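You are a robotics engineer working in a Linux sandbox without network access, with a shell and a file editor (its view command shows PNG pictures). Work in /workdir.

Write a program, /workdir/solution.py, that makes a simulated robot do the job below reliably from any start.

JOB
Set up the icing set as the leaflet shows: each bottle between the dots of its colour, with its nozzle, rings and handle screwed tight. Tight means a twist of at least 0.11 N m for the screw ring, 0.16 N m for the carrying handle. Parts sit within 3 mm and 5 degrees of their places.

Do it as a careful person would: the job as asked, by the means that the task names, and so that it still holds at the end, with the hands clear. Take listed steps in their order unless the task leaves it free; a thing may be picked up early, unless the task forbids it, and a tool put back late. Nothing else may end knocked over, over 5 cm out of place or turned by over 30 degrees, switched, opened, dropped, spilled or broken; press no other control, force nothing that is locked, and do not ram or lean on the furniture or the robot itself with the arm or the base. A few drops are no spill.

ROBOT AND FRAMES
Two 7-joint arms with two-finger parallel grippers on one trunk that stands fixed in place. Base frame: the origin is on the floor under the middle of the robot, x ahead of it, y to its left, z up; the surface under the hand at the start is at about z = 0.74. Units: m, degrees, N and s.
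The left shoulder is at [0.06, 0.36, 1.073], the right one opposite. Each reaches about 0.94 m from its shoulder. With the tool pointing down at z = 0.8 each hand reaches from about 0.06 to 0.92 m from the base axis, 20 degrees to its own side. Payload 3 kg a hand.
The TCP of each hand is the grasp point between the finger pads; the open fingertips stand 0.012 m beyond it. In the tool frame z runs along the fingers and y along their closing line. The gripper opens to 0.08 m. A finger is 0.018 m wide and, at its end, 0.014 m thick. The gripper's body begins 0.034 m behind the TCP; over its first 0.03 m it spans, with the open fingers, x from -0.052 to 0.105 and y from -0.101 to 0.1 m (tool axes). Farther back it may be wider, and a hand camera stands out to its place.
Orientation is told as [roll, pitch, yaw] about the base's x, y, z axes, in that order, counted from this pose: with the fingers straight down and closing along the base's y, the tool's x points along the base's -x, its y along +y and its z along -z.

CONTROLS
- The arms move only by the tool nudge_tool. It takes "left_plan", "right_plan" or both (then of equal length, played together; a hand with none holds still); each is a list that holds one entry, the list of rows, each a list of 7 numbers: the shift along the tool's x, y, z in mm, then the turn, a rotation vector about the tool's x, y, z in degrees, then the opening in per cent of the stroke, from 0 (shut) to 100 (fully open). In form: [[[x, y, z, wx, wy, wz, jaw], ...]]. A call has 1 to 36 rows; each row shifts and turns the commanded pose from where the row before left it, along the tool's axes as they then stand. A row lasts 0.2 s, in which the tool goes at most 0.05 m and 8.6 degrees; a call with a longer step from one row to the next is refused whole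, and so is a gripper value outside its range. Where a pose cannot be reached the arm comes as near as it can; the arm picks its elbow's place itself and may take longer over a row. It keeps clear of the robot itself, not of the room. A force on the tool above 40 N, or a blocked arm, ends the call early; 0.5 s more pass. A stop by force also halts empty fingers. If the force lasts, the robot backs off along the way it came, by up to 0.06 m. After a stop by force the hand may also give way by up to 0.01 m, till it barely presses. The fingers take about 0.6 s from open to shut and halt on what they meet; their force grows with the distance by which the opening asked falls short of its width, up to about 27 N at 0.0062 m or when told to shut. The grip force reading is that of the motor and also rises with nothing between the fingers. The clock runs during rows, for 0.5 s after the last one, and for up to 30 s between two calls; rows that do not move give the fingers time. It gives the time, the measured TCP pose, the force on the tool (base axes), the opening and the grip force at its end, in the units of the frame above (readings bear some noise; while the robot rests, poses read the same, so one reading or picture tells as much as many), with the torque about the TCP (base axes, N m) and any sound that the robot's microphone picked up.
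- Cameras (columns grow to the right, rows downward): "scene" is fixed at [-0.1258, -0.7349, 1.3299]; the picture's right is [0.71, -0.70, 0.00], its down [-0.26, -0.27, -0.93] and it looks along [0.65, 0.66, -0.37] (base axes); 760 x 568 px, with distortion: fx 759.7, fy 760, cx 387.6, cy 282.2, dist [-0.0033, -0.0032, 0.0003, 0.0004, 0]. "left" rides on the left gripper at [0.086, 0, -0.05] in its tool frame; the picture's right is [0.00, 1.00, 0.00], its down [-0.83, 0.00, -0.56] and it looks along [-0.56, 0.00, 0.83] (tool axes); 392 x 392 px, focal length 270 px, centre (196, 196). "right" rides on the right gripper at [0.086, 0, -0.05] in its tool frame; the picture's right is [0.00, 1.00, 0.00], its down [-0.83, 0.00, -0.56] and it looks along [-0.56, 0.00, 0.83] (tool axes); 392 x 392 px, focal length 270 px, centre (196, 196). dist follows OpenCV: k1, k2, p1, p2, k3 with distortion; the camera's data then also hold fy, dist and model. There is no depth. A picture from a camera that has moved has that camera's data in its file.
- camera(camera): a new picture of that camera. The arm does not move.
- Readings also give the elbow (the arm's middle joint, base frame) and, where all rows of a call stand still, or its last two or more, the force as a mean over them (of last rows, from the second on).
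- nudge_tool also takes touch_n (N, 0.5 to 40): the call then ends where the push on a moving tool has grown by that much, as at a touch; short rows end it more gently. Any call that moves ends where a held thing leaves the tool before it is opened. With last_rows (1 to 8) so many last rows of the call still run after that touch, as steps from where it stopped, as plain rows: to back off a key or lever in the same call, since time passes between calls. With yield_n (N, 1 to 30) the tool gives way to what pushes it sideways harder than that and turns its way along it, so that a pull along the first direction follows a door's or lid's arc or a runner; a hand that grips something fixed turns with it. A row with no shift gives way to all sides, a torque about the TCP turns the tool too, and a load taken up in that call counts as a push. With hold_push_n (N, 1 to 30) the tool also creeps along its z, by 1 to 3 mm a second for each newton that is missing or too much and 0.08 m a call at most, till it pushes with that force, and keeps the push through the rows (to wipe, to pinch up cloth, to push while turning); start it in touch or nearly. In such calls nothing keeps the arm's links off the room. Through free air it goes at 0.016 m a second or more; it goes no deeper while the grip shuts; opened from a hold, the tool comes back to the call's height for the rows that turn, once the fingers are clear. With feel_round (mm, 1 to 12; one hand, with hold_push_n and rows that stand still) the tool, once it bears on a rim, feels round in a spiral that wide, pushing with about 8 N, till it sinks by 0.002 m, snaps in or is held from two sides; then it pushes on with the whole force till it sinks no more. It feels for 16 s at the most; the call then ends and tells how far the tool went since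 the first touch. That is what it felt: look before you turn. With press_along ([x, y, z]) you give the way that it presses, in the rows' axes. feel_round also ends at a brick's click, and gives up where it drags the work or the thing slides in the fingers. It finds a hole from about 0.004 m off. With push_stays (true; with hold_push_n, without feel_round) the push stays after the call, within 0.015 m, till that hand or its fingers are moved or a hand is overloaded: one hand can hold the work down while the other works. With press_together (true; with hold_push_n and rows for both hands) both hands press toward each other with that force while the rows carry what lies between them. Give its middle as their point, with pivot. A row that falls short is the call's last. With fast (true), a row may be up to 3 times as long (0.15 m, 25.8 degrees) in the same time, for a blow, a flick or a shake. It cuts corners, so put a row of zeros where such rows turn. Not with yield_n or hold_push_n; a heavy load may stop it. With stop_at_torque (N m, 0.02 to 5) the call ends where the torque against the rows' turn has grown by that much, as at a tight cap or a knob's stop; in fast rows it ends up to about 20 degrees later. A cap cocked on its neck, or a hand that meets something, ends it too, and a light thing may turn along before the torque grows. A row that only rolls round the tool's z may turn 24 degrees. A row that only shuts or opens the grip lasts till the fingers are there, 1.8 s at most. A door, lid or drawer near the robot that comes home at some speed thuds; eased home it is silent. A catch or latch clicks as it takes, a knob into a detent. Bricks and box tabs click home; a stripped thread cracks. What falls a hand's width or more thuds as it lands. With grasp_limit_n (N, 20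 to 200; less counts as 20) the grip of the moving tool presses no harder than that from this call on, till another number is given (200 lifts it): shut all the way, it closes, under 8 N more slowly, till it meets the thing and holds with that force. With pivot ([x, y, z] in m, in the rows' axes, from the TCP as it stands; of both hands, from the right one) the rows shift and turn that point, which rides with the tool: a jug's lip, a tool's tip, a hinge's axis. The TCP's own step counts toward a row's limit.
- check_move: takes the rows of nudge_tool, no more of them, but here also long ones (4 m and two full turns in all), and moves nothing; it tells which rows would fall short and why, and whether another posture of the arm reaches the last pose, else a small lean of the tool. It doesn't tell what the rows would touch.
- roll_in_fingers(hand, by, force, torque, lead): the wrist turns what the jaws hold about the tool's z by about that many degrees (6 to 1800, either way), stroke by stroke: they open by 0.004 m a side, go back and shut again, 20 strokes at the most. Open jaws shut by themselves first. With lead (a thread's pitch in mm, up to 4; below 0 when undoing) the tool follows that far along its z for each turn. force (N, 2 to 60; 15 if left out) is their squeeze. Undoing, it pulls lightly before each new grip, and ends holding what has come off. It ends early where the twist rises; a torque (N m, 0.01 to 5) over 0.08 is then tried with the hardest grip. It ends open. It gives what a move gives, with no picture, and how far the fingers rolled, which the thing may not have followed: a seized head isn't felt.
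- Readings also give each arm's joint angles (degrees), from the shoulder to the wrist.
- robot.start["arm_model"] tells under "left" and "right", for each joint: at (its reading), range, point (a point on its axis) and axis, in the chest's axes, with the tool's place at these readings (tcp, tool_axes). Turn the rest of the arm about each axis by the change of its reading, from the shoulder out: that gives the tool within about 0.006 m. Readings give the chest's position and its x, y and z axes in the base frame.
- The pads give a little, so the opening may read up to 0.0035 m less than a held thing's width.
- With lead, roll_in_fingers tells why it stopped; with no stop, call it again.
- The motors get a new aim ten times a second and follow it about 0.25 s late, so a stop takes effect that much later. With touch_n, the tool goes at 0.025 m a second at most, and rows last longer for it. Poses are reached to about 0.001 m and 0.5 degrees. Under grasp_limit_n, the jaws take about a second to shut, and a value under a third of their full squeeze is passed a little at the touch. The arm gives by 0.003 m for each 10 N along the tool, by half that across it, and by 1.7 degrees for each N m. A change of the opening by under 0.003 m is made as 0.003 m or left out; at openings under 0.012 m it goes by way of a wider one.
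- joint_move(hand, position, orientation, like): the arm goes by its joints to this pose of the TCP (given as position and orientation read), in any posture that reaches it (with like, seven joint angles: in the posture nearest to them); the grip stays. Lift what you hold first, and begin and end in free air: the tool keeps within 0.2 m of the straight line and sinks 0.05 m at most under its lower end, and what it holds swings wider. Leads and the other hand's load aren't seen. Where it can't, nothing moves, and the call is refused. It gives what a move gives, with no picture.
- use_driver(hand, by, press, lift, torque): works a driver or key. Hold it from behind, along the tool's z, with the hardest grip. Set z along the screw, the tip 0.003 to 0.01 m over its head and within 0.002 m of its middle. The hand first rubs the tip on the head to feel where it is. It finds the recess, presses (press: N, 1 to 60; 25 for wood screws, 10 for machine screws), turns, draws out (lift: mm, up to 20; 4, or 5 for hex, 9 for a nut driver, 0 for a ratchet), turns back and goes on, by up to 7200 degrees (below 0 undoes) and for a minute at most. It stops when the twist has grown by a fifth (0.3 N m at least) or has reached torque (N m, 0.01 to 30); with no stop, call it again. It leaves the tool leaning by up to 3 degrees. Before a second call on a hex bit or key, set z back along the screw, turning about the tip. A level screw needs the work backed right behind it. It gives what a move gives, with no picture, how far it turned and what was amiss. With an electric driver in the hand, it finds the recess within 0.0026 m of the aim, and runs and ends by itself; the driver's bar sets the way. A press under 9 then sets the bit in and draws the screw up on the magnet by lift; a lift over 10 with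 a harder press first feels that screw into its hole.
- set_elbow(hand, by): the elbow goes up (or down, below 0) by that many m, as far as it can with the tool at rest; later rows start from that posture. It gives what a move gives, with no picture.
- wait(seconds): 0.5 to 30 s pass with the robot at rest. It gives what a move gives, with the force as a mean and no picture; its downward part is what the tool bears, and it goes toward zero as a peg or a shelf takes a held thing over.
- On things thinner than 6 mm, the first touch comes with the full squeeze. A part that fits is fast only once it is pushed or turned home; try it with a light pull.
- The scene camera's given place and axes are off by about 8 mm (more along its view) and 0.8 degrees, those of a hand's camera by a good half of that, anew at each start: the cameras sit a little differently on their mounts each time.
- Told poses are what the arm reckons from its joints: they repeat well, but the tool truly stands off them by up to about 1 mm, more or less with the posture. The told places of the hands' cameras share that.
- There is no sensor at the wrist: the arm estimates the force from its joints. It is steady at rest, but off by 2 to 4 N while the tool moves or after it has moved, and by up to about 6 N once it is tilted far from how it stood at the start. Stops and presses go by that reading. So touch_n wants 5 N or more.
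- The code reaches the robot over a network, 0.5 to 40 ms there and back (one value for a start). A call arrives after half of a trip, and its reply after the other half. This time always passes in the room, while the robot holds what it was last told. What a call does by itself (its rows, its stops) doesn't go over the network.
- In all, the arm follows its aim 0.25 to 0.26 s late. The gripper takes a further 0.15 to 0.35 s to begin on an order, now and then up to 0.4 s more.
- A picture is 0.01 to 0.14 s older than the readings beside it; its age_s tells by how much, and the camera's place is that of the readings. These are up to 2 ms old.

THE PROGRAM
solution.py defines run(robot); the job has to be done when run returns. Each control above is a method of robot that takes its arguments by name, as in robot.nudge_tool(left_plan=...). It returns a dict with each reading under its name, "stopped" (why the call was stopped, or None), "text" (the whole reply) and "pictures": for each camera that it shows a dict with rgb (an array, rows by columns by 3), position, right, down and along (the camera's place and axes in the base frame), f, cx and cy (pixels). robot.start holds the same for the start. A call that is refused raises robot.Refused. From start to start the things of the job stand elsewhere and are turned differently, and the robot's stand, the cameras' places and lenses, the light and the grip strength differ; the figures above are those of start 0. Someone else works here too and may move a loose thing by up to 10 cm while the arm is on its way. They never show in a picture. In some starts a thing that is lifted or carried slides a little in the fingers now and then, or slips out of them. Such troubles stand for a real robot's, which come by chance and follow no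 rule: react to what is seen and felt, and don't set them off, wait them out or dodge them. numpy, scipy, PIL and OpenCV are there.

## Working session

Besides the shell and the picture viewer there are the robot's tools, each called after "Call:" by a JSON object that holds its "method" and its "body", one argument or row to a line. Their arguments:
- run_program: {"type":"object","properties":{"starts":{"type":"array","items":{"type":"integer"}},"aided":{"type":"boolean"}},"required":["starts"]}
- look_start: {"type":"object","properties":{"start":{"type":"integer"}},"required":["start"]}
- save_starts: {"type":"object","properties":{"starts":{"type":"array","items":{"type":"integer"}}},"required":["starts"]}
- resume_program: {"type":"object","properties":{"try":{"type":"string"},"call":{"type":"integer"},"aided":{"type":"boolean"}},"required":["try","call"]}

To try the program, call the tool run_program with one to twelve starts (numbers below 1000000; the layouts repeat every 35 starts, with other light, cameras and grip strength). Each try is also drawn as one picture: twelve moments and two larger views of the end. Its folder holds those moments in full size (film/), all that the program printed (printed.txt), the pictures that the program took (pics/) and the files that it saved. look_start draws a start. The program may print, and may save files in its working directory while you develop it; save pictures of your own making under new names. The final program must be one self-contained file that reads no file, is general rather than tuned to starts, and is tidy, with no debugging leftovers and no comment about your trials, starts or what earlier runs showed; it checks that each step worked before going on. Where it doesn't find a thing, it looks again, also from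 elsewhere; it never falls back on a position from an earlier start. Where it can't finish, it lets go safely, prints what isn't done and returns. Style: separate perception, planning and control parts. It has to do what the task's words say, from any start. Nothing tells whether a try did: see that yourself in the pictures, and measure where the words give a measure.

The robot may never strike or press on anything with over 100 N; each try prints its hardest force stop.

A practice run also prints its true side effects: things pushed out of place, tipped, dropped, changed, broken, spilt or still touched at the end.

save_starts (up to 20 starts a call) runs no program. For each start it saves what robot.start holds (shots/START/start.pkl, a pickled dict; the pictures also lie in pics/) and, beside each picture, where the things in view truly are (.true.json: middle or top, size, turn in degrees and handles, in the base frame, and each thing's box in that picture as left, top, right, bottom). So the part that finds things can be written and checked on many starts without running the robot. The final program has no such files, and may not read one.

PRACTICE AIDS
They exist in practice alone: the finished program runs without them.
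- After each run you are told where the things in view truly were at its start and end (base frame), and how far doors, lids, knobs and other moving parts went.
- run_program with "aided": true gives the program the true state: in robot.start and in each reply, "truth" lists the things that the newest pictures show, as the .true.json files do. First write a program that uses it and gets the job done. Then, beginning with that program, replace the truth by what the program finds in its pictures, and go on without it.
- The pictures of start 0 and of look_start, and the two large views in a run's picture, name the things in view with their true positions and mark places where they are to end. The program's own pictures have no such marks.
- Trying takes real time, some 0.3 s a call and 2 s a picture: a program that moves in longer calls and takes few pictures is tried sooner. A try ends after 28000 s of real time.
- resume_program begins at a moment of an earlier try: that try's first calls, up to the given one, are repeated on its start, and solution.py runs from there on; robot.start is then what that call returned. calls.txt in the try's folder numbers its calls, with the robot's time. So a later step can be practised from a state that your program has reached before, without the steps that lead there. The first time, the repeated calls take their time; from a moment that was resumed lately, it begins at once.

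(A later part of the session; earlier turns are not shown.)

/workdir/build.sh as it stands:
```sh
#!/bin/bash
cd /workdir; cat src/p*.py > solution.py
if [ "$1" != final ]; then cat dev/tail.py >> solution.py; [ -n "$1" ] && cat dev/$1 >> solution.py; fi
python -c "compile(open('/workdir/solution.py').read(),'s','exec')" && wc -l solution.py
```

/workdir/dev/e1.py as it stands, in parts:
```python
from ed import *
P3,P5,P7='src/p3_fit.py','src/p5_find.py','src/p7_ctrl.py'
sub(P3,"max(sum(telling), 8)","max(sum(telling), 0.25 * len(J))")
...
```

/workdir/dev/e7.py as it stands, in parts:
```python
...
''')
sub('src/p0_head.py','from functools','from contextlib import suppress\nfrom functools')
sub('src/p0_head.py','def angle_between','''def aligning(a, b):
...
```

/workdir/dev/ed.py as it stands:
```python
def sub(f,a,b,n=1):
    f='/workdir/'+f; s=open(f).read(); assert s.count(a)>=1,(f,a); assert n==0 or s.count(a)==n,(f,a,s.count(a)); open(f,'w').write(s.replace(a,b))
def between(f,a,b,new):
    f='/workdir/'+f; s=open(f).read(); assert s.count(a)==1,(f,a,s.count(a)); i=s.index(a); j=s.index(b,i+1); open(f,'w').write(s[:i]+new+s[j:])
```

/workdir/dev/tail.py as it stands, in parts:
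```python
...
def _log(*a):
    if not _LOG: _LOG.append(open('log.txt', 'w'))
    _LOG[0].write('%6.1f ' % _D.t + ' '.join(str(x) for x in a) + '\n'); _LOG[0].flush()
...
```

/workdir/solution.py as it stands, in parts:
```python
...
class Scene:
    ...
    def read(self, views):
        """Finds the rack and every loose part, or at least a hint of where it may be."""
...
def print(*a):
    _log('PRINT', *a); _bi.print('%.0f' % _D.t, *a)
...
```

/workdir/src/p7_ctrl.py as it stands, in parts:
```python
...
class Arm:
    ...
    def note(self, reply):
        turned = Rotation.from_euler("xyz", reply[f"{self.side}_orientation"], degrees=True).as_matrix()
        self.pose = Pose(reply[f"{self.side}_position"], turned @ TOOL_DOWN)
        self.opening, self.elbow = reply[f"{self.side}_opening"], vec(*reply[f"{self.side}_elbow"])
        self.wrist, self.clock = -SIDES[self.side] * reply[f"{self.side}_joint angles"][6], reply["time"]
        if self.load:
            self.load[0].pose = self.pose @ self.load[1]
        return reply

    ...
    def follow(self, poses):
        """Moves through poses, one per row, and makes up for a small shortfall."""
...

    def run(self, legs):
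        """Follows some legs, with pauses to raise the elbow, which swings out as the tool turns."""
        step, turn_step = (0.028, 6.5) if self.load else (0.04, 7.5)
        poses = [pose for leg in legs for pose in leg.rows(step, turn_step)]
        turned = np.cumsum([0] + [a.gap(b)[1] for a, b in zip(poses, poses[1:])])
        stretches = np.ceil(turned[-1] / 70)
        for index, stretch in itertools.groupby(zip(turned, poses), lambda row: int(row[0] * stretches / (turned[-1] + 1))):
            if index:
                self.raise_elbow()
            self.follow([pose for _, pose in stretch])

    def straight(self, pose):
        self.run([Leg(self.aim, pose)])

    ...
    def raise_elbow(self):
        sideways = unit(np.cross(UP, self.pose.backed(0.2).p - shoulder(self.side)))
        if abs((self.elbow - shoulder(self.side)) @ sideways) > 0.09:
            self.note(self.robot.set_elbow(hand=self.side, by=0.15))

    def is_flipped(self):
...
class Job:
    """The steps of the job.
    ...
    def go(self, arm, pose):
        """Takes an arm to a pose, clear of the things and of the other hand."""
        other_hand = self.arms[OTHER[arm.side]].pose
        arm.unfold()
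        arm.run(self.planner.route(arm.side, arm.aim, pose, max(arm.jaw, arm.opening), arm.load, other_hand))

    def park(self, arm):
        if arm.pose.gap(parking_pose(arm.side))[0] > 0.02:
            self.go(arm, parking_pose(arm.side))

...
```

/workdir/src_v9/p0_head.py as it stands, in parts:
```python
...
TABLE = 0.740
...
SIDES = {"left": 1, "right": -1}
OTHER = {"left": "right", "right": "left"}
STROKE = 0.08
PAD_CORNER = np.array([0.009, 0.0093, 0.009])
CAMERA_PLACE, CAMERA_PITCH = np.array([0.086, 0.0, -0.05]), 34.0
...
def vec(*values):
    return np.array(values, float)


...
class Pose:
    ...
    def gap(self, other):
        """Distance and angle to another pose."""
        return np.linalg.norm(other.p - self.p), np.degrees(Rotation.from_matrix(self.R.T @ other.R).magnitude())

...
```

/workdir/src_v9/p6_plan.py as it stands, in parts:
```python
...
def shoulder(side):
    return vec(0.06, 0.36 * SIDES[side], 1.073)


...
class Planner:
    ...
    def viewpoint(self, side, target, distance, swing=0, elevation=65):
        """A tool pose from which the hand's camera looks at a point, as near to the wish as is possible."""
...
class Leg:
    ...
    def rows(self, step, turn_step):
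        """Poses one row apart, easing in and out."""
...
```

```bash
cd /workdir && cp -r src src_v10 && cd dev && PYTHONPATH=. python - <<'E'
from ed import *
f='src/p7_ctrl.py'
between(f,'    def run(self, legs):','    def straight(self','''    def elbow_room(self):
        """How much farther the elbow may swing out to its side, where a wall may stand."""
        return ELBOW_LIMIT - SIDES[self.side] * self.elbow[1]

    def run(self, legs):
        """Follows some legs, with pauses to raise the elbow, which swings out as the tool turns.

        Once the upper arm is twisted, the elbow also swings out as the arm folds, so the pauses come sooner.
        """
        step, turn_step = (0.028, 6.5) if self.load else (0.04, 7.5)
        poses = [pose for leg in legs for pose in leg.rows(step, turn_step)]
        while poses:
            travel, turned = np.cumsum([a.gap(b) for a, b in zip([self.aim] + poses, poses)], 0).T
            most_travel = max(self.elbow_room() / 1.5, 0.07) if abs(self.twist) > 45 else np.inf
            most_turn = turned[-1] / (1 + turned[-1] // 70) + 4
            count = max(np.sum((travel <= most_travel) & (turned <= most_turn)), 1)
            self.follow(poses[:count])
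            poses = poses[count:]
            if poses:
                self.raise_elbow()

''')
sub(f,'''        if abs((self.elbow - shoulder(self.side)) @ sideways) > 0.09:
            self.note(self.robot.set_elbow(hand=self.side, by=0.15))
''','''        if abs((self.elbow - shoulder(self.side)) @ sideways) > (0.09 if self.elbow_room() > 0.07 else 0.07):
            self.note(self.robot.set_elbow(hand=self.side, by=0.15))
''')
sub(f,'''        self.wrist, self.clock = -SIDES[self.side] * reply[f"{self.side}_joint angles"][6], reply["time"]
''','''        joints, self.clock = reply[f"{self.side}_joint angles"], reply["time"]
        self.twist, self.wrist = joints[0] - joints[2], -SIDES[self.side] * joints[6]
''')
sub('src/p0_head.py','STROKE = 0.08\n','STROKE, ELBOW_LIMIT = 0.08, 0.49\n')
E
cd ..; grep -n "#186\|#192\|#193\|#194" runs/032_start121/log.txt | cut -c1-120; sed -n 184,197p runs/032_start121/calls.txt | cut -c1-140; cat dev/mkres.py; ./L 32 121 280 383 | grep -v "#" | cut -c1-170
```

```text
334: 356.4   #186 nudge l 8  [0.6137, 0.0672, 0.8925] [0.0, -1.0, 24.0] F [0.9, 0.3, -0.3] op 0.0798 j57,30,-31,110,20,4
343: 371.3   #192 nudge l 7  [0.517, -0.0318, 0.8925] [0.0, -1.0, 42.0] F [1.2, 0.8, -0.2] op 0.0798 j70,26,-31,115,18,4
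344: 371.3   #193 view 57 left
348: 383.1   #194 nudge l 16  [0.3829, 0.3447, 1.03] [0.0, 0.0, 10.0] F [0.8, 1.3, -0.9] op 0.0798 j42,-48,-38,159,-30,6
184 352.2 s nudge_tool
185 354.3 s nudge_tool
186 356.4 s nudge_tool
187 356.4 s camera
188 365.6 s nudge_tool
189 367.3 s nudge_tool
190 367.3 s camera
191 369.4 s nudge_tool
192 371.3 s nudge_tool
193 371.3 s camera
194 383.1 s nudge_tool
195 386.7 s set_elbow
196 388.3 s nudge_tool
197 392.4 s nudge_tool
# mkres.py run start dump step colour : build a solution that takes up an earlier try at a scene dump and does one step
import sys,re,subprocess,pickle,numpy as np
run,start,dump=map(int,sys.argv[1:4]); step=sys.argv[4]; arg=sys.argv[5:]
d='/workdir/runs/%03d_start%d/'%(run,start); call=None; pos=None
for l in open(d+'log.txt'):
    m=re.search(r' #(\d+) ',l)
    if m: call=int(m[1])
    m=re.search(r' #\d+ nudge . .*?(\[[-\d., ]+\])',l)
    if m: pos=m[1]
    if 'DUMP %d '%dump in l: break
sc=pickle.load(open(d+'scene%02d.pkl'%dump,'rb'))
mounts={s:pickle.load(open(d+'mount_%s.pkl'%s,'rb')).tolist() for s in ('left','right')}
t=lambda p:p and (p[0].tolist(),p[1].tolist())
open('/workdir/dev/x_res.py','w').write('''
def _perform(s):
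    sc = s.scene; f = lambda p: p and Pose(*p)
    sc.caddy, sc.leaflet, sc.table = f(%r), f(%r), np.array(%r)
    for p, (q, seated) in zip([sc.rack] + sc.parts, %r):
        p.pose, p.seated = f(q), seated
        if q is None: p.last_seen = np.array(%s)
    for side, m in %r.items(): s.arms[side].mount = np.array(m)
    s.surveyed = True
    for ring in sc.rings:
        for c in COLOURS:
            if ring.seated and ring.pose.gap(sc.on_neck(c, RING_START))[0] < 0.02: s.tight[c] = ring
    for k in range(6):
        any(s.attempt(s.prepare) for _ in range(3))
        if s.attempt(partial(s.%s, *%r)): return []
    return ['step']
Job.perform = _perform
'''%(t(sc['caddy']),t(sc['leaflet']),sc['table'].tolist(),[(t(q),s) for q,s in sc['parts']],pos,mounts,step,arg))
print('call',call); subprocess.run(['/workdir/build.sh','x_res.py'])
 297.8 find silver nozzle [42,43,44,45,46] 2.6s | 0.42 at [0.6978,-0.2574,0.7603] tilt 0.0 err [101.8,-38.4,-1.7] tilt 100 | 0.41 at [0.7176,-0.0146,0.7603] tilt 0.0 err 
 297.8 refit ring [42,43,44,45,46] sup 0.65 seen 1.00 moved [-1.7,0.1,0.3] at [0.5985,-0.2147,0.7477] tilt 0.0 err [0.5,-0.7,0.7] tilt 0
 297.8 DUMP 4 inspect
 297.8 -- inspect silver nozzle
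 311.2 find silver nozzle [47,48] 9.0s | 0.34 at [0.5672,0.1606,0.7838] tilt 104.5 err [-28.8,379.6,21.8] tilt 100 | 0.33 at [0.6273,0.0975,0.7821] tilt 104.8 err [31.3,3
 336.5 find silver nozzle [49,50,51,52,53] 3.5s | 0.45 at [0.6344,0.0767,0.783] tilt 107.4 err [38.4,295.7,21.0] tilt 100 | 0.34 at [0.7669,-0.0992,0.7744] tilt 0.0 err [
 336.5 DUMP 5 inspect
 336.5 -- inspect silver nozzle
 356.4 find silver nozzle [54,55] 6.9s | 0.44 at [0.5011,0.0315,0.7837] tilt 106.0 err [-94.9,250.5,21.7] tilt 100 | 0.33 at [0.5379,0.1568,0.778] tilt 105.5 err [-58.1,3
 356.4 DUMP 6 inspect
 356.4 -- inspect silver nozzle
 371.3 find silver nozzle [56,57] 6.9s | 0.32 at [0.5093,0.0176,0.7951] tilt 55.8 err [-86.7,236.6,33.1] tilt 100 | 0.30 at [0.5299,-0.014,0.7808] tilt 106.0 err [-66.1,2
 371.3 DUMP 7 inspect
 371.3 -- inspect silver nozzle
```

```bash
cd /workdir && python dev/mkres.py 32 121 7 stress && cat >> dev/x_res.py <<'E'
def _stress(s):
    L = s.arms['left']; rng = np.random.default_rng(1); top = [0]
    note = L.note
    def note2(r):
        r = note(r); top[0] = max(top[0], L.elbow[1]); return r
    L.note = note2
    s.park(L); _log('MAXY', top[0])
    for k in range(8):
        top[0] = 0
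        for j in range(3):
            p = vec(rng.uniform(.42, .7), rng.uniform(-.1, .2), TABLE + .03)
            for sw in ((-100, 80) if k % 4 != 3 else (80, -100)):
                pose = s.planner.viewpoint('left', p, .2, sw, rng.choice([55, 72]))
                if pose: s.go(L, pose)
        tw = L.twist; s.park(L); _log('MAXY', '%.3f twist %.0f' % (top[0], tw))
def _p2(s, p=Job.perform):
    s.prepare = lambda: None; return p(s)
Job.stress = _stress; Job.perform = _p2
E
./build.sh x_res.py
```

```text
2481 solution.py
call 193
2499 solution.py
```

Call:
{"method": "resume_program", "body": {
  "try": "032_start121",
  "call": 193,
  "aided": true
}}

```text
start 121: the program ran to its end; ended at 764 s after 181 calls; force stops 0; side effects: none; picture: runs/033_start121/film.png
truly, at the start (base frame, m): marble caddy middle [0.553, 0.073, 0.764], turned -113.0 degrees; chocolate icing bottle middle [0.663, 0.365, 0.789], turned -85.0 degrees; silver star nozzle middle [0.831, -0.209, 0.767], turned -69.0 degrees; pink icing bottle middle [0.769, 0.172, 0.789], turned 167.0 degrees; gold round nozzle middle [0.791, -0.107, 0.767], turned -69.0 degrees; green icing bottle middle [0.768, 0.274, 0.789], turned 56.0 degrees; blue leaf nozzle middle [0.811, -0.158, 0.767], turned -69.0 degrees; screw ring middle [0.717, -0.014, 0.747], turned 142.0 degrees; screw ring middle [0.599, -0.214, 0.747], turned -84.0 degrees; screw ring middle [0.698, -0.258, 0.747], turned -68.0 degrees; carrying handle middle [0.852, -0.263, 0.824], turned -69.0 degrees; icing set leaflet middle [0.951, 0.166, 0.873], turned -87.0 degrees; nozzle rack middle [0.822, -0.186, 0.753], turned -69.0 degrees
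truly, at the end (base frame, m): marble caddy middle [0.553, 0.073, 0.764], turned -113.0 degrees; chocolate icing bottle middle [0.598, 0.106, 0.799], turned -54.0 degrees; silver star nozzle middle [0.596, -0.219, 0.762], turned 157.0 degrees; pink icing bottle middle [0.502, 0.095, 0.799], turned 158.0 degrees; gold round nozzle middle [0.502, 0.095, 0.861], turned -41.0 degrees; green icing bottle middle [0.56, 0.017, 0.799], turned 7.0 degrees; blue leaf nozzle middle [0.561, 0.017, 0.861], turned -50.0 degrees; screw ring middle [0.717, -0.014, 0.747], turned 142.0 degrees; screw ring middle [0.598, -0.214, 0.747], turned -85.0 degrees; screw ring middle [0.698, -0.258, 0.747], turned -68.0 degrees; carrying handle middle [0.852, -0.263, 0.824], turned -69.0 degrees
764 The icing set is assembled.
sim 764 real 376 calls 181 views 0
```

```bash
cd /workdir && grep "MAXY\|PRINT\|hardest" runs/033_start121/log.txt | cut -c1-200; grep -c set_e runs/033_start121/log.txt; ./J 33 121 380 410 130 | head -24
```

```text
 383.1 MAXY 0.4599
 436.4 MAXY 0.449 twist 73
 483.7 MAXY 0.457 twist 48
 530.9 MAXY 0.422 twist 35
 576.8 MAXY 0.368 twist -4
 622.0 MAXY 0.405 twist 26
 666.5 MAXY 0.384 twist 22
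 720.7 MAXY 0.452 twist 57
 764.3 MAXY 0.372 twist -20
 764.3 PRINT The icing set is assembled.
15
 380.4 #7 nudge l 1 [0.405,0.2873,1.0114] [0,0,15] op 0.0798 j37,-33,-25,158,-17,54,40 
 381.4 #8 set_e l {by: 0.15} [0.4047,0.2871,1.0114] [0,0,15] op 0.0798 j27,-32,-15,158,-10,53,35 E[-0.02,0.42,1.38] 
 383.1 #9 nudge l 6 [0.3405,0.4694,1.0803] [-0,0,-0] op 0.0798 j13,-54,-30,157,-24,75,1 
 383.1 MAXY 0.4599
 384.3 #10 set_e l {by: 0.15} [0.3409,0.4693,1.0805] [0,0,-0] op 0.0798 j-5,-48,-15,158,-12,70,-11 E[-0.12,0.37,1.34] 
 387.4 #11 nudge l 9 [0.4583,0.3406,0.9825] [-0,-0,-60] op 0.0798 j21,-19,-19,153,-8,46,-51 
 389.7 #12 nudge l 9 [0.5768,0.2103,0.8851] [0,-1,-119] op 0.0798 j30,15,-13,130,8,36,-109 
 392.1 #13 nudge l 9 [0.5679,0.1933,0.8857] [-1,-0,-58] op 0.0798 j41,16,-23,130,11,36,-48 
 394.3 #14 nudge l 8 [0.5585,0.178,0.8856] [0,-0,0] op 0.0798 j50,16,-30,131,13,35,11 
 396.7 #15 nudge l 9 [0.5497,0.1612,0.885] [0,-1,61] op 0.0798 j63,18,-40,131,18,36,71 
 399.8 #16 nudge l 12 [0.5924,0.1048,0.9254] [5,-4,-2] op 0.0798 j58,20,-32,119,7,43,21 
 402.1 #17 nudge l 9 [0.6382,0.0447,0.9249] [10,5,-68] op 0.0798 j49,29,-20,103,-2,48,-36 
 405.1 #18 nudge l 12 [0.6817,-0.0119,0.8886] [-0,16,-130] op 0.0798 j42,42,-10,85,-12,52,-89 
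 407.4 #19 nudge l 9 [0.6769,-0.017,0.8874] [10,5,-69] op 0.0798 j48,44,-19,85,2,52,-36 
 409.5 #20 nudge l 8 [0.6726,-0.0218,0.8866] [5,-3,-11] op 0.0798 j54,46,-27,84,16,54,14 
```

```bash
cd /workdir && ./build.sh final && awk 'length>120{print FILENAME":"FNR": "length": "$0}' src/p*.py; python - <<'E'
import ast,re,collections
s=open('/workdir/solution.py').read(); t=ast.parse(s)
names=set()
for n in ast.walk(t):
    if isinstance(n,(ast.FunctionDef,ast.ClassDef)): names.add(n.name)
    elif isinstance(n,ast.Name) and isinstance(n.ctx,ast.Store) and n.id.isupper(): names.add(n.id)
    elif isinstance(n,ast.Attribute) and isinstance(n.ctx,ast.Store): names.add(n.attr)
    elif isinstance(n,ast.alias): names.add(n.asname or n.name)
for n in sorted(names):
    if not n.startswith('__') and len(re.findall(r'\b%s\b'%n,s))<2: print('unused',n)
for f in ast.walk(t):
    if isinstance(f,ast.FunctionDef):
        loads={n.id for n in ast.walk(f) if isinstance(n,ast.Name) and isinstance(n.ctx,ast.Load)}
        st={n.id for n in ast.walk(f) if isinstance(n,ast.Name) and isinstance(n.ctx,ast.Store)}|{a.arg for a in f.args.args}
        u=st-loads-{'_','self'}
        if u: print(f.name,u)
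E
```

```text
2344 solution.py
src/p2_shapes.py:113: 122:               + [(0, pocket @ rounded_square(POCKET_HALF, 0.0002, CADDY_HEIGHT - POCKET_FLOOR), 1) for pocket in POCKETS],
src/p5_find.py:65: 121:     """The summed and the number of the views' cues at some points; a cue is a picture with NaN where it says nothing."""
src/p5_find.py:146: 121:         poses = ranked([ranked(nudged(pose, step), reach, coarseness, 1)[0] for pose in poses], reach, coarseness, count)
src/p5_find.py:216: 123:         things += [(shape, pose) for shape, pose in ((CADDY, self.caddy), (LEAFLET, self.leaflet)) if shape is not without]
src/p5_find.py:398: 123:         known = [[pose] for pose in self.sockets(part) + [part.pose] if pose and self.is_possible(part, pose, views, near)]
src/p6_plan.py:155: 122:     return ([Grasp(0.015 + abs(a) * 0.0001, a, 0.0332, w) for w in (0.047, 0.040) for a in leans] if pose.axis[2] > 0 else
src/p6_plan.py:349: 123:         room, headroom = (KDTree(points[:, :2]).query(grid)[0] for points in (things, things[things[:, 2] > TABLE + 0.06]))
src/p6_plan.py:397: 124:                 options.append((0.03 * lean + max(strain(side, tool), strain(side, tool.backed(self.HOVER))), side, tool.R))
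src/p6_plan.py:517: 125:                     Rotation.from_rotvec(lean).as_matrix() @ turn(UP, (1 - t) * self.yaws[0] + t * self.yaws[1]) @ TOOL_DOWN)
src/p7_ctrl.py:386: 121:         """Brings open fingers round a part. Returns the arm, or None if the part lies otherwise than was planned for."""
src/p7_ctrl.py:392: 122:         if not (scene.confirm(part, [view]) and (not part.close_views or scene.confirm(part, part.close_views + [view]))):
```

```bash
cd /workdir && cat src/p5_find.py
```

```text
def find_table(views, known=np.empty((0, 2))):
    """The outline of the blue table top, as a convex polygon that takes in the part of it that is known already."""
    grid = table_grid(TABLE, 0.006, x=(0.2, 1.2), y=(-0.8, 0.9))
    blue = np.max([sample(view.shows("table"), view.project(grid)) * view.sees(view.project(grid))
                   for view in views], 0) > 0.7
    labels, _ = ndimage.label(ndimage.binary_opening(blue, iterations=3))
    cells = np.vstack([known, grid[labels == 1 + np.bincount(labels.ravel(), minlength=2)[1:].argmax()][:, :2]])
    return cells[hull(cells)]


def find_leaflet(views):
    """The middle of the leaflet's foot edge, with x pointing behind it: a pale strip with table before it."""
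    step = 0.004
    grid = table_grid(TABLE, step, x=(0.45, 1.05))
    uvs = [view.project(grid) for view in views]
    table, pale = (np.max([sample(view.shows(c), uv) * view.sees(uv) for view, uv in zip(views, uvs)], 0)
                   for c in ("table", "white"))
    evidence = (pale * (1 - table) - table).astype(np.float32)
    cells = np.dstack([*np.mgrid[-64:65, -64:65] * step, np.zeros((129, 129))])
    best = (0.35, None)
    for direction in range(-44, 45, 2):
        behind, aside, _ = np.moveaxis(cells @ turn(UP, direction), 2, 0)
        board = (behind > 0) & (behind < 0.024) & (abs(aside) < LEAFLET_WIDTH / 2)
        around = (behind > -0.016) & (behind < 0.024) & (abs(aside) < LEAFLET_WIDTH / 2 + 0.03) & ~board
        kernel = (board / board.sum() - around / around.sum()) / 2
        score = cv2.filter2D(evidence, -1, kernel.astype(np.float32), borderType=cv2.BORDER_CONSTANT)
        if score.max() > best[0]:
            best = (score.max(), Pose(grid.reshape(-1, 3)[score.argmax()], turn(UP, direction)))
    return best[1]


class Kind:
    """What a sort of part looks like and how it can come to rest.

    patch holds points of its coloured portion and size that portion's radius; rests holds, for each way of
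    resting, the tilt, the height of the patch's middle and the headings that look different. Upright comes first.
    spins holds the turns about its own axis that look different.
    """

    def __init__(self, name, shape, patch, size, rests, spins=(0,)):
        self.name, self.shape, self.patch, self.size, self.rests, self.spins = name, shape, patch, size, rests, spins
        self.middle = vec(0, 0, patch[:, 2].mean())

    def resting(self, middle, tilt, direction):
        R = turn(UP, direction) @ turn((0, 1, 0), tilt)
        return Pose(middle - R @ self.middle, R)


KINDS = {kind.name: kind for kind in (
    Kind("bottle", BOTTLE, box((-0.014, 0, 0.014), (-0.014, 0, 0.014), (0.05, 0.06, 0.07)), 0.022,
         [(0, 0.06, range(0, 90, 10)), (90, 0.022, range(0, 360, 10))], (0, 30, 60)),
    Kind("ring", RING, circle(0.0145, 0.0077, 12), 0.016,
         [(0, 0.0077, (0,)), (180, 0.0077, (0,)), (90, 0.0164, range(0, 360, 15))]),
    Kind("nozzle", NOZZLE, np.vstack([circle(0.004, z, 6) for z in (0.012, 0.018, 0.024)]), 0.010,
         [(0, 0.018, (0,)), (106, 0.009, range(0, 360, 15))]),
    Kind("handle", HANDLE, np.vstack([circle(0.009, z, 8) for z in (0.122, 0.128, 0.134)]), 0.015,
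         [(0, 0.128, (0,))] + [(tilt, 0.016, range(0, 360, 6)) for tilt in (87.5, 94, 81)]),
    Kind("rack", RACK, box(np.linspace(-0.1, 0.1, 9), (-0.02, 0.02), (RACK_HEIGHT,)), 0.09,
         [(0, RACK_HEIGHT, range(0, 180, 4))]))}


def agreement(views, cues, points):
    """The summed and the number of the views' cues at some points; a cue is a picture with NaN where it says nothing."""
    values = np.array([sample(cue, view.project(points)) for view, cue in zip(views, cues)])
    return np.nansum(values, 0), np.isfinite(values).sum(0)


def level_spots(views, cues, z, size):
    """The places at one height where the views' cues agree on a patch of some size, best first."""
    step = 0.003
    grid = table_grid(z, step)
    total, count = agreement(views, cues, grid)
    agreed = (total / np.maximum(count, 1)) ** 2
    n = int(size / step) + 1
    radius = np.hypot(*np.mgrid[-2 * n:2 * n + 1, -2 * n:2 * n + 1]) * step / size
    inner, share = masked_mean(agreed, count > 0, radius <= 1)
    outer, _ = masked_mean(agreed, count > 0, (radius > 1.4) & (radius < 2))
    score = cv2.GaussianBlur((inner - 0.8 * outer) * ramp(share, 0.2, 0.6), (0, 0), 1.0)
    peaks = (score == ndimage.maximum_filter(score, 2 * n + 1)) & (score > 0.05)
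    return grid[peaks][np.argsort(-score[peaks])]


def space_spots(views, cues, near, size):
    """The places in the space round a point where the views' cues agree on a patch of some size, best first."""
    step = size / 4
    span, heights = np.arange(-0.2, 0.2, step), np.arange(0, 0.19, step)
    grid = np.stack(np.meshgrid(*map(np.float32, (near[0] + span, near[1] + span, TABLE + heights)), copy=False), -1)
    slices = (agreement(views, cues, points) for points in grid)
    agreed = np.array([(total / np.maximum(count, 2)) ** 2 for total, count in slices], np.float32)
    inner, outer = (ndimage.gaussian_filter(agreed, blur, mode="constant") for blur in (2, 6))
    score = inner - 0.8 * outer
    peaks = (score == ndimage.maximum_filter(score, 9)) & (score > 0.04)
    return grid[peaks][np.argsort(-score[peaks])]


def best_shift(shape, pose, views, shifts, coarseness=0):
    """Of some shifts, the one at which a shape's outline runs best along the pictures' edges, as (score, pose)."""
    total, count = np.zeros(len(shifts)), 30
    for view in views:
        points, normals = shape.outline(pose, view, 3.0 + coarseness)
        keep = view.in_sight(pose @ points)
        if keep.any():
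            nx, ny = normals[keep].T
            grain = view.sample_shifted(view.grains[coarseness], pose @ points[keep], shifts)
            total += grain.reshape(len(shifts), -1) @ np.float32(np.c_[nx * nx - ny * ny, 2 * nx * ny]).ravel()
            count += keep.sum()
    return total.max() / count, pose.shifted(shifts[total.argmax()])


def slide_outline(shape, pose, views, reach):
    """Slides a shape level with the table to where it suits the pictures best."""
    step = max(1.2 * min(view.pixel_size(pose.p) for view in views), reach / 12)
    offsets = np.arange(-(reach // step), reach // step + 1) * step
    return best_shift(shape, pose, views, box(offsets, offsets, (0,)))


def float_outline(shape, pose, views, reach, coarseness):
    """Shifts a shape above the table to where it suits the pictures best, and farthest along their lines of sight."""
    rays = np.array([unit(pose @ shape.middle - view.camera.p) for view in views])
    firmness, axes = np.linalg.eigh(1.05 * np.eye(3) - rays.T @ rays / len(rays))
    offsets = np.linspace(-reach, reach, 11)
    shifts = box(offsets, offsets, offsets) / np.sqrt(firmness) @ axes.T
    shifts = shifts[shifts[:, 2] > TABLE - 0.003 - (pose @ shape.points)[:, 2].min()]
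    return best_shift(shape, pose, views, shifts, coarseness) if len(shifts) else (-1.0, pose)


def tumble(kind, spot, views):
    """The few poses, of any attitude, in which a part with its coloured patch near a spot suits the pictures best."""
    def ranked(poses, reach, coarseness, count):
        floated = [float_outline(kind.shape, pose, views, reach, coarseness) for pose in poses]
        return [pose for _, pose in sorted(floated, key=lambda f: -f[0])[:count]]

    def nudged(pose, step):
        for angles in box((-step, 0, step), (-step, 0, step), (-2 * step, 0, 2 * step) if kind.spins[1:] else (0,)):
            R = Rotation.from_rotvec(angles, degrees=True).as_matrix()
            yield pose @ Pose(kind.middle - R @ kind.middle, R)

    poses = [kind.resting(spot, tilt, direction) @ Pose(0 * UP, turn(UP, spin))
             for tilt in range(0, 181, 15) for spin in kind.spins
             for direction in np.linspace(0, 360, int(24 * np.sin(np.radians(tilt))) + 1, endpoint=False)]
    poses = ranked(poses, kind.size, 2, 8)
    poses += ranked([pose @ Pose(2 * kind.shape.middle, turn((0, 1, 0), 180)) for pose in poses[:4]], kind.size, 2, 4)
    for step, reach, coarseness, count in ((7.5, kind.size / 2.5, 1, 6), (3.7, kind.size / 6, 0, 4)):
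        poses = ranked([ranked(nudged(pose, step), reach, coarseness, 1)[0] for pose in poses], reach, coarseness, count)
    return poses


def is_upright(pose):
    return pose.axis[2] > 0.97


def share_in_sight(shape, pose, view, blockers=()):
    return view.in_sight(pose @ shape.skin[::7], blockers).mean()


def best_views(shape, pose, views, blockers, count=3):
    """The few views that show a thing at a pose most fully and closely."""
    rated = [(share_in_sight(shape, pose, view, blockers), view) for view in views]
    rated.sort(key=lambda r: -r[0] ** 3 / r[1].pixel_size(pose.p))
    return [view for share, view in rated if share > 0.2][:count]


def fit_held(part, grip, view):
    """Fits a part in the fingers, allowing for a slide downward or along the fingers."""
    guess = view.tool @ grip
    sag = unit(-UP + view.tool.R[:, 1] * view.tool.R[2, 1])
    fits = [fit_outline(part.shape, guess.shifted(sag * slide), [view], vec(0.001, 0.0006, 0.0015, 0.4, 1.5, 0.7),
                        7.0, view.tool.p, view.tool.R, held=True) for slide in (0, 0.004, 0.008, -0.004)]
    return max(zip(fits, (0.03, 0, 0, -0.03)), key=lambda f: f[0].support + f[1])[0]


class Part:
    """One loose thing.

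    pose is None while its place is unknown, and last_seen then tells where to look first; seated is set once it
    is in its place in the set; close_views holds the pictures in which a fallen part was measured; misses counts
    the grasps that failed on it.
    """

    def __init__(self, kind, colour):
        self.kind, self.shape, self.colour = KINDS[kind], KINDS[kind].shape, colour
        self.name = f"{colour} {kind}" if kind in ("bottle", "nozzle") else kind
        self.pose, self.last_seen, self.seated = None, None, False
        self.close_views, self.misses = [], Counter()

    @property
    def middle(self):
        return self.pose @ self.kind.middle

    def lose(self):
        self.last_seen = self.middle if self.pose else self.last_seen
        self.pose, self.seated, self.close_views = None, False, []


class Scene:
    """Where everything is believed to be."""

    HINTED, SEEN, FOUND, CERTAIN, BEYOND_DOUBT = 0.33, 0.45, 0.5, 0.76, 0.88

    def __init__(self):
        self.caddy = self.leaflet = self.table = None
        self.rack, self.handle = Part("rack", "wood"), Part("handle", "chocolate")
        self.bottles = {colour: Part("bottle", colour) for colour in COLOURS}
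        self.nozzles = {colour: Part("nozzle", NOZZLE_FOR[colour]) for colour in COLOURS}
        self.rings = [Part("ring", "white") for _ in COLOURS]
        self.parts = [*self.bottles.values(), self.handle, *self.rings, *self.nozzles.values()]

    def others(self, part):
        return [other for other in self.parts if other is not part and other.pose is not None]

    def solids(self, without=None):
        """All known things but one, as (shape, pose) pairs."""
        things = [(part.shape, part.pose) for part in self.parts + [self.rack] if part is not without]
        things += [(shape, pose) for shape, pose in ((CADDY, self.caddy), (LEAFLET, self.leaflet)) if shape is not without]
        return [(shape, pose) for shape, pose in things if pose is not None]

    def on_rack(self, along, height):
        """The two places that a point of the rack may have, as the rack may stand either way round."""
        return [Pose(self.rack.pose @ vec(way * along, 0, height)) for way in (1, -1) if self.rack.pose]

    def pocket(self, colour):
        return self.caddy @ POCKETS[COLOURS.index(colour)]

    def on_neck(self, colour, height):
        return Pose(self.bottles[colour].pose @ (height * UP))

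    def on_stud(self, height):
        return Pose(self.caddy @ ((CADDY_HEIGHT + height) * UP))

    def on_table(self, point, margin=0.0):
        behind, aside, _ = self.leaflet.inverse() @ point
        hidden = behind > -margin and abs(aside) < LEAFLET_WIDTH / 2 + margin
        return not hidden and depth_inside(self.table, point[None, :2])[0] > margin

    def floor_under(self, point):
        """The height above the table of the surface that a thing at this point would rest on."""
        if np.linalg.norm((point - self.caddy.p)[:2]) < CADDY_RADIUS:
            return CADDY_HEIGHT
        if self.rack.pose is not None and (np.abs(self.rack.pose.inverse() @ point) < (0.110, 0.028, 1)).all():
            return RACK_HEIGHT
        return 0.0

    def sockets(self, part):
        """The poses in which the rack, the caddy or a bottle holds a part."""
        necks = [colour for colour, bottle in self.bottles.items() if bottle.seated]
        return {"rack": [],
                "bottle": [self.pocket(colour) for colour in COLOURS],
                "ring": [self.on_neck(colour, height) for colour in necks for height in (RING_START, RING_SEAT)],
                "nozzle": [hole for along in RACK_HOLES for hole in self.on_rack(along, RACK_HEIGHT - SPIGOT)]
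                + [self.on_neck(colour, NECK_TOP - SPIGOT) for colour in necks],
                "handle": self.on_rack(RACK_PEG, RACK_HEIGHT) + [self.on_stud(HANDLE_START), self.on_stud(0)]
                }[part.kind.name]

    def seats(self, part):
        """The poses in which a part would be screwed tight."""
        necks = [self.on_neck(colour, RING_SEAT) for colour, bottle in self.bottles.items() if bottle.seated]
        return {"ring": necks, "handle": [self.on_stud(0)]}.get(part.kind.name, [])

    def is_on_thread(self, part):
        """Whether a part stands so low over a seat that it may have caught the thread."""
        slack = 0.009 if part is self.handle else 0.013
        return (part.pose is not None and is_upright(part.pose)
                and any(part.pose.gap(seat)[0] < slack for seat in self.seats(part)))

    def refit(self, part, pose, views, height_slack=0.0007):
        """Fits a part near a pose; the support counts for less the less of it shows.

        A bare neck looks like a nozzle's flange, so only the cone tells that a nozzle is on a bottle.
        """
        blockers = self.solids(part)
        views = best_views(part.shape, pose, views, blockers)
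        if not views:
            return Fit(pose, 0.0, 0.0)
        reach = np.clip(0.003 / min(view.pixel_size(pose.p) for view in views), 3, 7)
        above = 0.0125 if part.kind.name == "nozzle" and pose.p[2] > TABLE + 0.08 else -1.0
        fit_from = partial(fit_outline, part.shape, views=views, reach=reach, blockers=blockers, above=above)
        if abs(pose.axis[2]) > 0.995:
            fit = fit_from(pose, spread=vec(0.003, 0.003, height_slack, 0.3, 0.3, 5))
        else:
            axes, roll = turn(UP, bearing(pose.axis)), 0.1 if abs(pose.axis[2]) < 0.1 else 4
            fit = fit_from(pose, spread=vec(0.003, 0.003, 0.004, roll, 4, 5), axes=axes)
            lowest = min(fit.pose @ part.shape.points, key=lambda point: point[2])
            if lowest[2] < TABLE - 0.001:
                rise = (TABLE - lowest[2]) * UP
                fit = fit_from(fit.pose.shifted(rise), spread=vec(0.003, 0.003, 0.0004, roll, 1, 5), axes=axes,
                               pivot=lowest + rise)
        fit.support *= ramp(fit.seen, 0.1, 0.35)
        return fit

    def measure(self, part, pose, views, height_slack=0.0007):
        """Fits a part that may stand a few millimetres off a pose."""
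        seeing = best_views(part.shape, pose, views, self.solids(part))
        starts = [pose, slide_outline(part.shape, pose, seeing, 0.005)[1]] if seeing else [pose]
        return max((self.refit(part, start, views, height_slack) for start in starts), key=lambda fit: fit.support)

    def strange_edges(self, part, view):
        """A cue to parts without a telling colour: how thick the edges lie that no known thing accounts for."""
        unknown = view.free.copy()
        holes = [hole @ circle(0.009, 0) for along in RACK_HOLES for hole in self.on_rack(along, RACK_HEIGHT)]
        bodies = holes + [peg @ PEG.points for peg in self.on_rack(RACK_PEG, RACK_HEIGHT)]
        for shape, pose in self.solids(part):
            if shape is RACK or shape is CADDY:
                bodies += [point[None] for point in pose @ shape.outline(pose, view, 1.0)[0]]
                bodies += [pose @ body for body in shape.bodies[1:]]
            else:
                bodies += [pose @ body for body in shape.bodies]
        for body in bodies:
            uv = view.project(body)
            polygon = np.round(uv[hull(uv)]).astype(np.int32)
            cv2.fillConvexPoly(unknown, polygon, 0)
            cv2.polylines(unknown, [np.vstack([polygon, polygon])], True, 0, 5)
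        edges, share = (cv2.GaussianBlur(np.float32(image), (0, 0), 3) for image in (view.edges * unknown, unknown))
        return np.float32(np.where((share > 0.25) & (view.free > 0), ramp(edges / (share + 0.2), 0.08, 0.35), np.nan))

    def cue_sets(self, part, views, fallen):
        """The cues to a part in some views: its colour, and for a fallen pale one strange edges as well."""
        sets = [[np.where(view.free, view.shows(part.colour), np.float32(np.nan)) for view in views]]
        if fallen and part.colour in ("silver", "white"):
            sets.insert(0, [self.strange_edges(part, view) for view in views])
        return sets

    def is_possible(self, part, pose, views, near):
        """Whether a part at a pose would be on the table, near where it is sought, and in sight."""
        point, blockers = pose @ part.kind.middle, self.solids(part)
        return (self.on_table(point, -0.05 * (point[2] > TABLE + 0.025) * (near is not None))
                and (near is None or np.linalg.norm((point - near)[:2]) < 0.2)
                and any(view.in_sight(pose @ part.kind.patch, blockers).mean() > 0.4 for view in views))

    def clashes(self, part, pose):
        """Whether a part at a pose would pass through another thing, other than by standing in a socket."""
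        skin = pose @ part.shape.skin[::3]
        return (all(np.linalg.norm(socket.p - pose.p) > 1.7 * part.kind.size for socket in self.sockets(part))
                and any(shape.encloses(other.inverse() @ skin).mean() > 0.1 for shape, other in self.solids(part)
                        if np.linalg.norm(other @ shape.middle - skin[0]) < shape.radius + 2 * part.shape.radius))

    def is_borne(self, part, pose):
        """Whether a part at a pose touches the table or another thing."""
        things = np.vstack([other @ shape.skin for shape, other in self.solids(part)])
        return ((pose @ part.shape.points)[:, 2].min() < TABLE + 0.005
                or block_distance(part.shape.boxes, pose.inverse() @ things) < 0.006)

    def cue_share(self, part, pose, views, cues):
        patch, blockers = pose @ part.kind.patch, self.solids(part)
        values = np.concatenate([sample(cue, view.project(patch))[view.in_sight(patch, blockers)]
                                 for view, cue in zip(views, cues)])
        return np.nansum(values) / max(np.isfinite(values).sum(), 1)

    def slid(self, part, trials, views, reach):
        """The best few poses when each trial, a list of poses at one place, is slid to suit the pictures."""
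        slid = []
        for poses in trials:
            seeing = best_views(part.shape, poses[0], views, self.solids(part))
            if seeing:
                slid.append(max((slide_outline(part.shape, pose, seeing, reach) for pose in poses), key=lambda s: s[0]))
        return [pose for _, pose in sorted(slid, key=lambda s: -s[0])[:6]]

    def rested(self, part, views, cues, near, floor, rest):
        """Poses in which a part may rest in one way on one floor, at the places that some cues point to."""
        (tilt, height, directions), trials = rest, []
        for spot in level_spots(views, cues, TABLE + floor + height, part.kind.size)[:40]:
            poses = [part.kind.resting(spot, tilt, direction) for direction in directions]
            if (len(trials) < max(4, 12 // len(poses)) and self.is_possible(part, poses[0], views, near)
                    and (part is self.rack or any(self.floor_under(spot + d) == floor for d in circle(0.012, 0, 6)))):
                trials.append(poses)
        return self.slid(part, trials, views, min(0.6 * part.kind.size + 0.002, 0.02))

    def tumbled(self, part, views, cues, near):
        """Yields the poses of any attitude that a part may have, at the places that some cues point to best.

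        A ring may also hang on a nozzle's tip.
        """
        hinted = (spot for spot in space_spots(views, cues, near, part.kind.size)
                  if self.is_possible(part, Pose(spot - part.kind.middle), views, near))
        tips = [nozzle.pose @ (0.032 * UP) for nozzle in self.nozzles.values() if nozzle.seated and part in self.rings]
        for spot in itertools.chain(itertools.islice(hinted, 2), tips):
            seeing = best_views(part.shape, Pose(spot - part.kind.middle), views, self.solids(part))
            if np.linalg.norm((spot - near)[:2]) < 0.2:
                yield tumble(part.kind, spot, seeing or views)

    def candidates(self, part, views, near=None):
        """Fits of a part in some views, best first. Odd ways of resting are tried only if the usual ones fail."""
        def consider(poses, bonus=0.0):
            for fit in (self.refit(part, pose, views) for pose in poses):
                share = max(self.cue_share(part, fit.pose, views, cues) for cues in cue_sets)
                witnesses = len(best_views(part.shape, fit.pose, views, self.solids(part)))
                fit.support = (fit.support + bonus) * ramp(share, 0.03, 0.3) * (0.75 if fallen and witnesses < 2 else 1)
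                if self.is_possible(part, fit.pose, views, near) and not (
                        fallen and (self.clashes(part, fit.pose) or not self.is_borne(part, fit.pose))):
                    fits.append(fit)

        def best():
            return max([fit.support for fit in fits], default=0)

        fits, fallen = [], near is not None and len(views) > 1 and part is not self.rack
        cue_sets, enough = self.cue_sets(part, views, fallen), self.BEYOND_DOUBT if fallen else self.CERTAIN
        known = [[pose] for pose in self.sockets(part) + [part.pose] if pose and self.is_possible(part, pose, views, near)]
        consider(self.slid(part, known, views, 0.004), 0.0 if fallen else 0.05)
        floors = (0.0,) if part is self.rack else (0.0, RACK_HEIGHT, CADDY_HEIGHT)
        for floor, cues in itertools.product(floors, cue_sets):
            for rest in part.kind.rests if best() < enough else ():
                consider(self.rested(part, views, cues, near, floor, rest))
                if part.kind.name != "ring" and best() > enough:
                    break
        for poses in self.tumbled(part, views, cue_sets[0], near) if fallen and best() < self.CERTAIN else ():
            consider(poses, -0.04)
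            if best() > self.CERTAIN:
                break
        return sorted(fits, key=lambda fit: -fit.support)

    def find(self, part, views, near=None, least=FOUND):
        """Searches some views for a part and notes its pose if it is there."""
        fits = self.candidates(part, views, near) if views else []
        if fits and fits[0].support > least:
            part.pose = fits[0].pose
            return True
        return False

    def confirm(self, part, views):
        """Measures a part anew where it is believed to be; False if it isn't seen there."""
        fit = self.measure(part, part.pose, views)
        if fit.support > self.SEEN:
            part.pose = fit.pose
        return fit.support > self.SEEN

    def confirm_caddy(self, views):
        """Measures the caddy anew where it is believed to be; False if it isn't seen there."""
        fit = max((fit_outline(CADDY, start, views, vec(0.002, 0.002, 0.0007, 0.05, 0.05, 0.5), 5.0,
                               blockers=self.solids(CADDY))
                   for start in (self.caddy, slide_outline(CADDY, self.caddy, views, 0.005)[1])),
                  key=lambda fit: fit.support)
        if fit.support > self.SEEN and fit.seen > 0.15:
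            self.move_caddy(fit.pose)
            return True
        return False

    def move_caddy(self, pose):
        """Notes a new placement of the caddy, which takes along all that is seated on it."""
        for part in self.parts:
            if part.seated:
                part.pose = pose @ self.caddy.inverse() @ part.pose
        self.caddy = pose

    def update(self, views, without=None):
        """Brings up to date the loose things that some views show well. Returns whether any of them has moved."""
        moved = False
        for part in [self.rack] + self.parts:
            if part is without or part.pose is None or part.seated:
                continue
            blockers = self.solids(part)
            if any(view.pixel_size(part.middle) < 0.0016 and share_in_sight(part.shape, part.pose, view) > 0.95
                   and view.in_sight(part.pose @ part.kind.patch, blockers).mean() > 0.8 for view in views):
                if self.measure(part, part.pose, views).support < self.SEEN:
                    moved, part.close_views = True, []
                    if not self.find(part, views, part.middle, 0.65) and len(views) > 1 and part is not self.rack:
                        part.lose()
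        return moved

    def sightings(self, part, views, near):
        """Fits of a lost part in some views, made anew if the views show that its neighbours have moved."""
        fits = self.candidates(part, views, near)
        part.pose = fits[0].pose if fits and fits[0].support > self.FOUND else None
        moved, part.pose = self.update(views, part), None
        return self.candidates(part, views, near) if moved else fits

    def read(self, views):
        """Finds the rack and every loose part, or at least a hint of where it may be."""
        for part in [self.rack] + self.parts:
            for fit in self.candidates(part, views)[:1]:
                part.pose = fit.pose if fit.support > self.HINTED else None
                if fit.support < self.FOUND and part is not self.rack:
                    part.lose()
```

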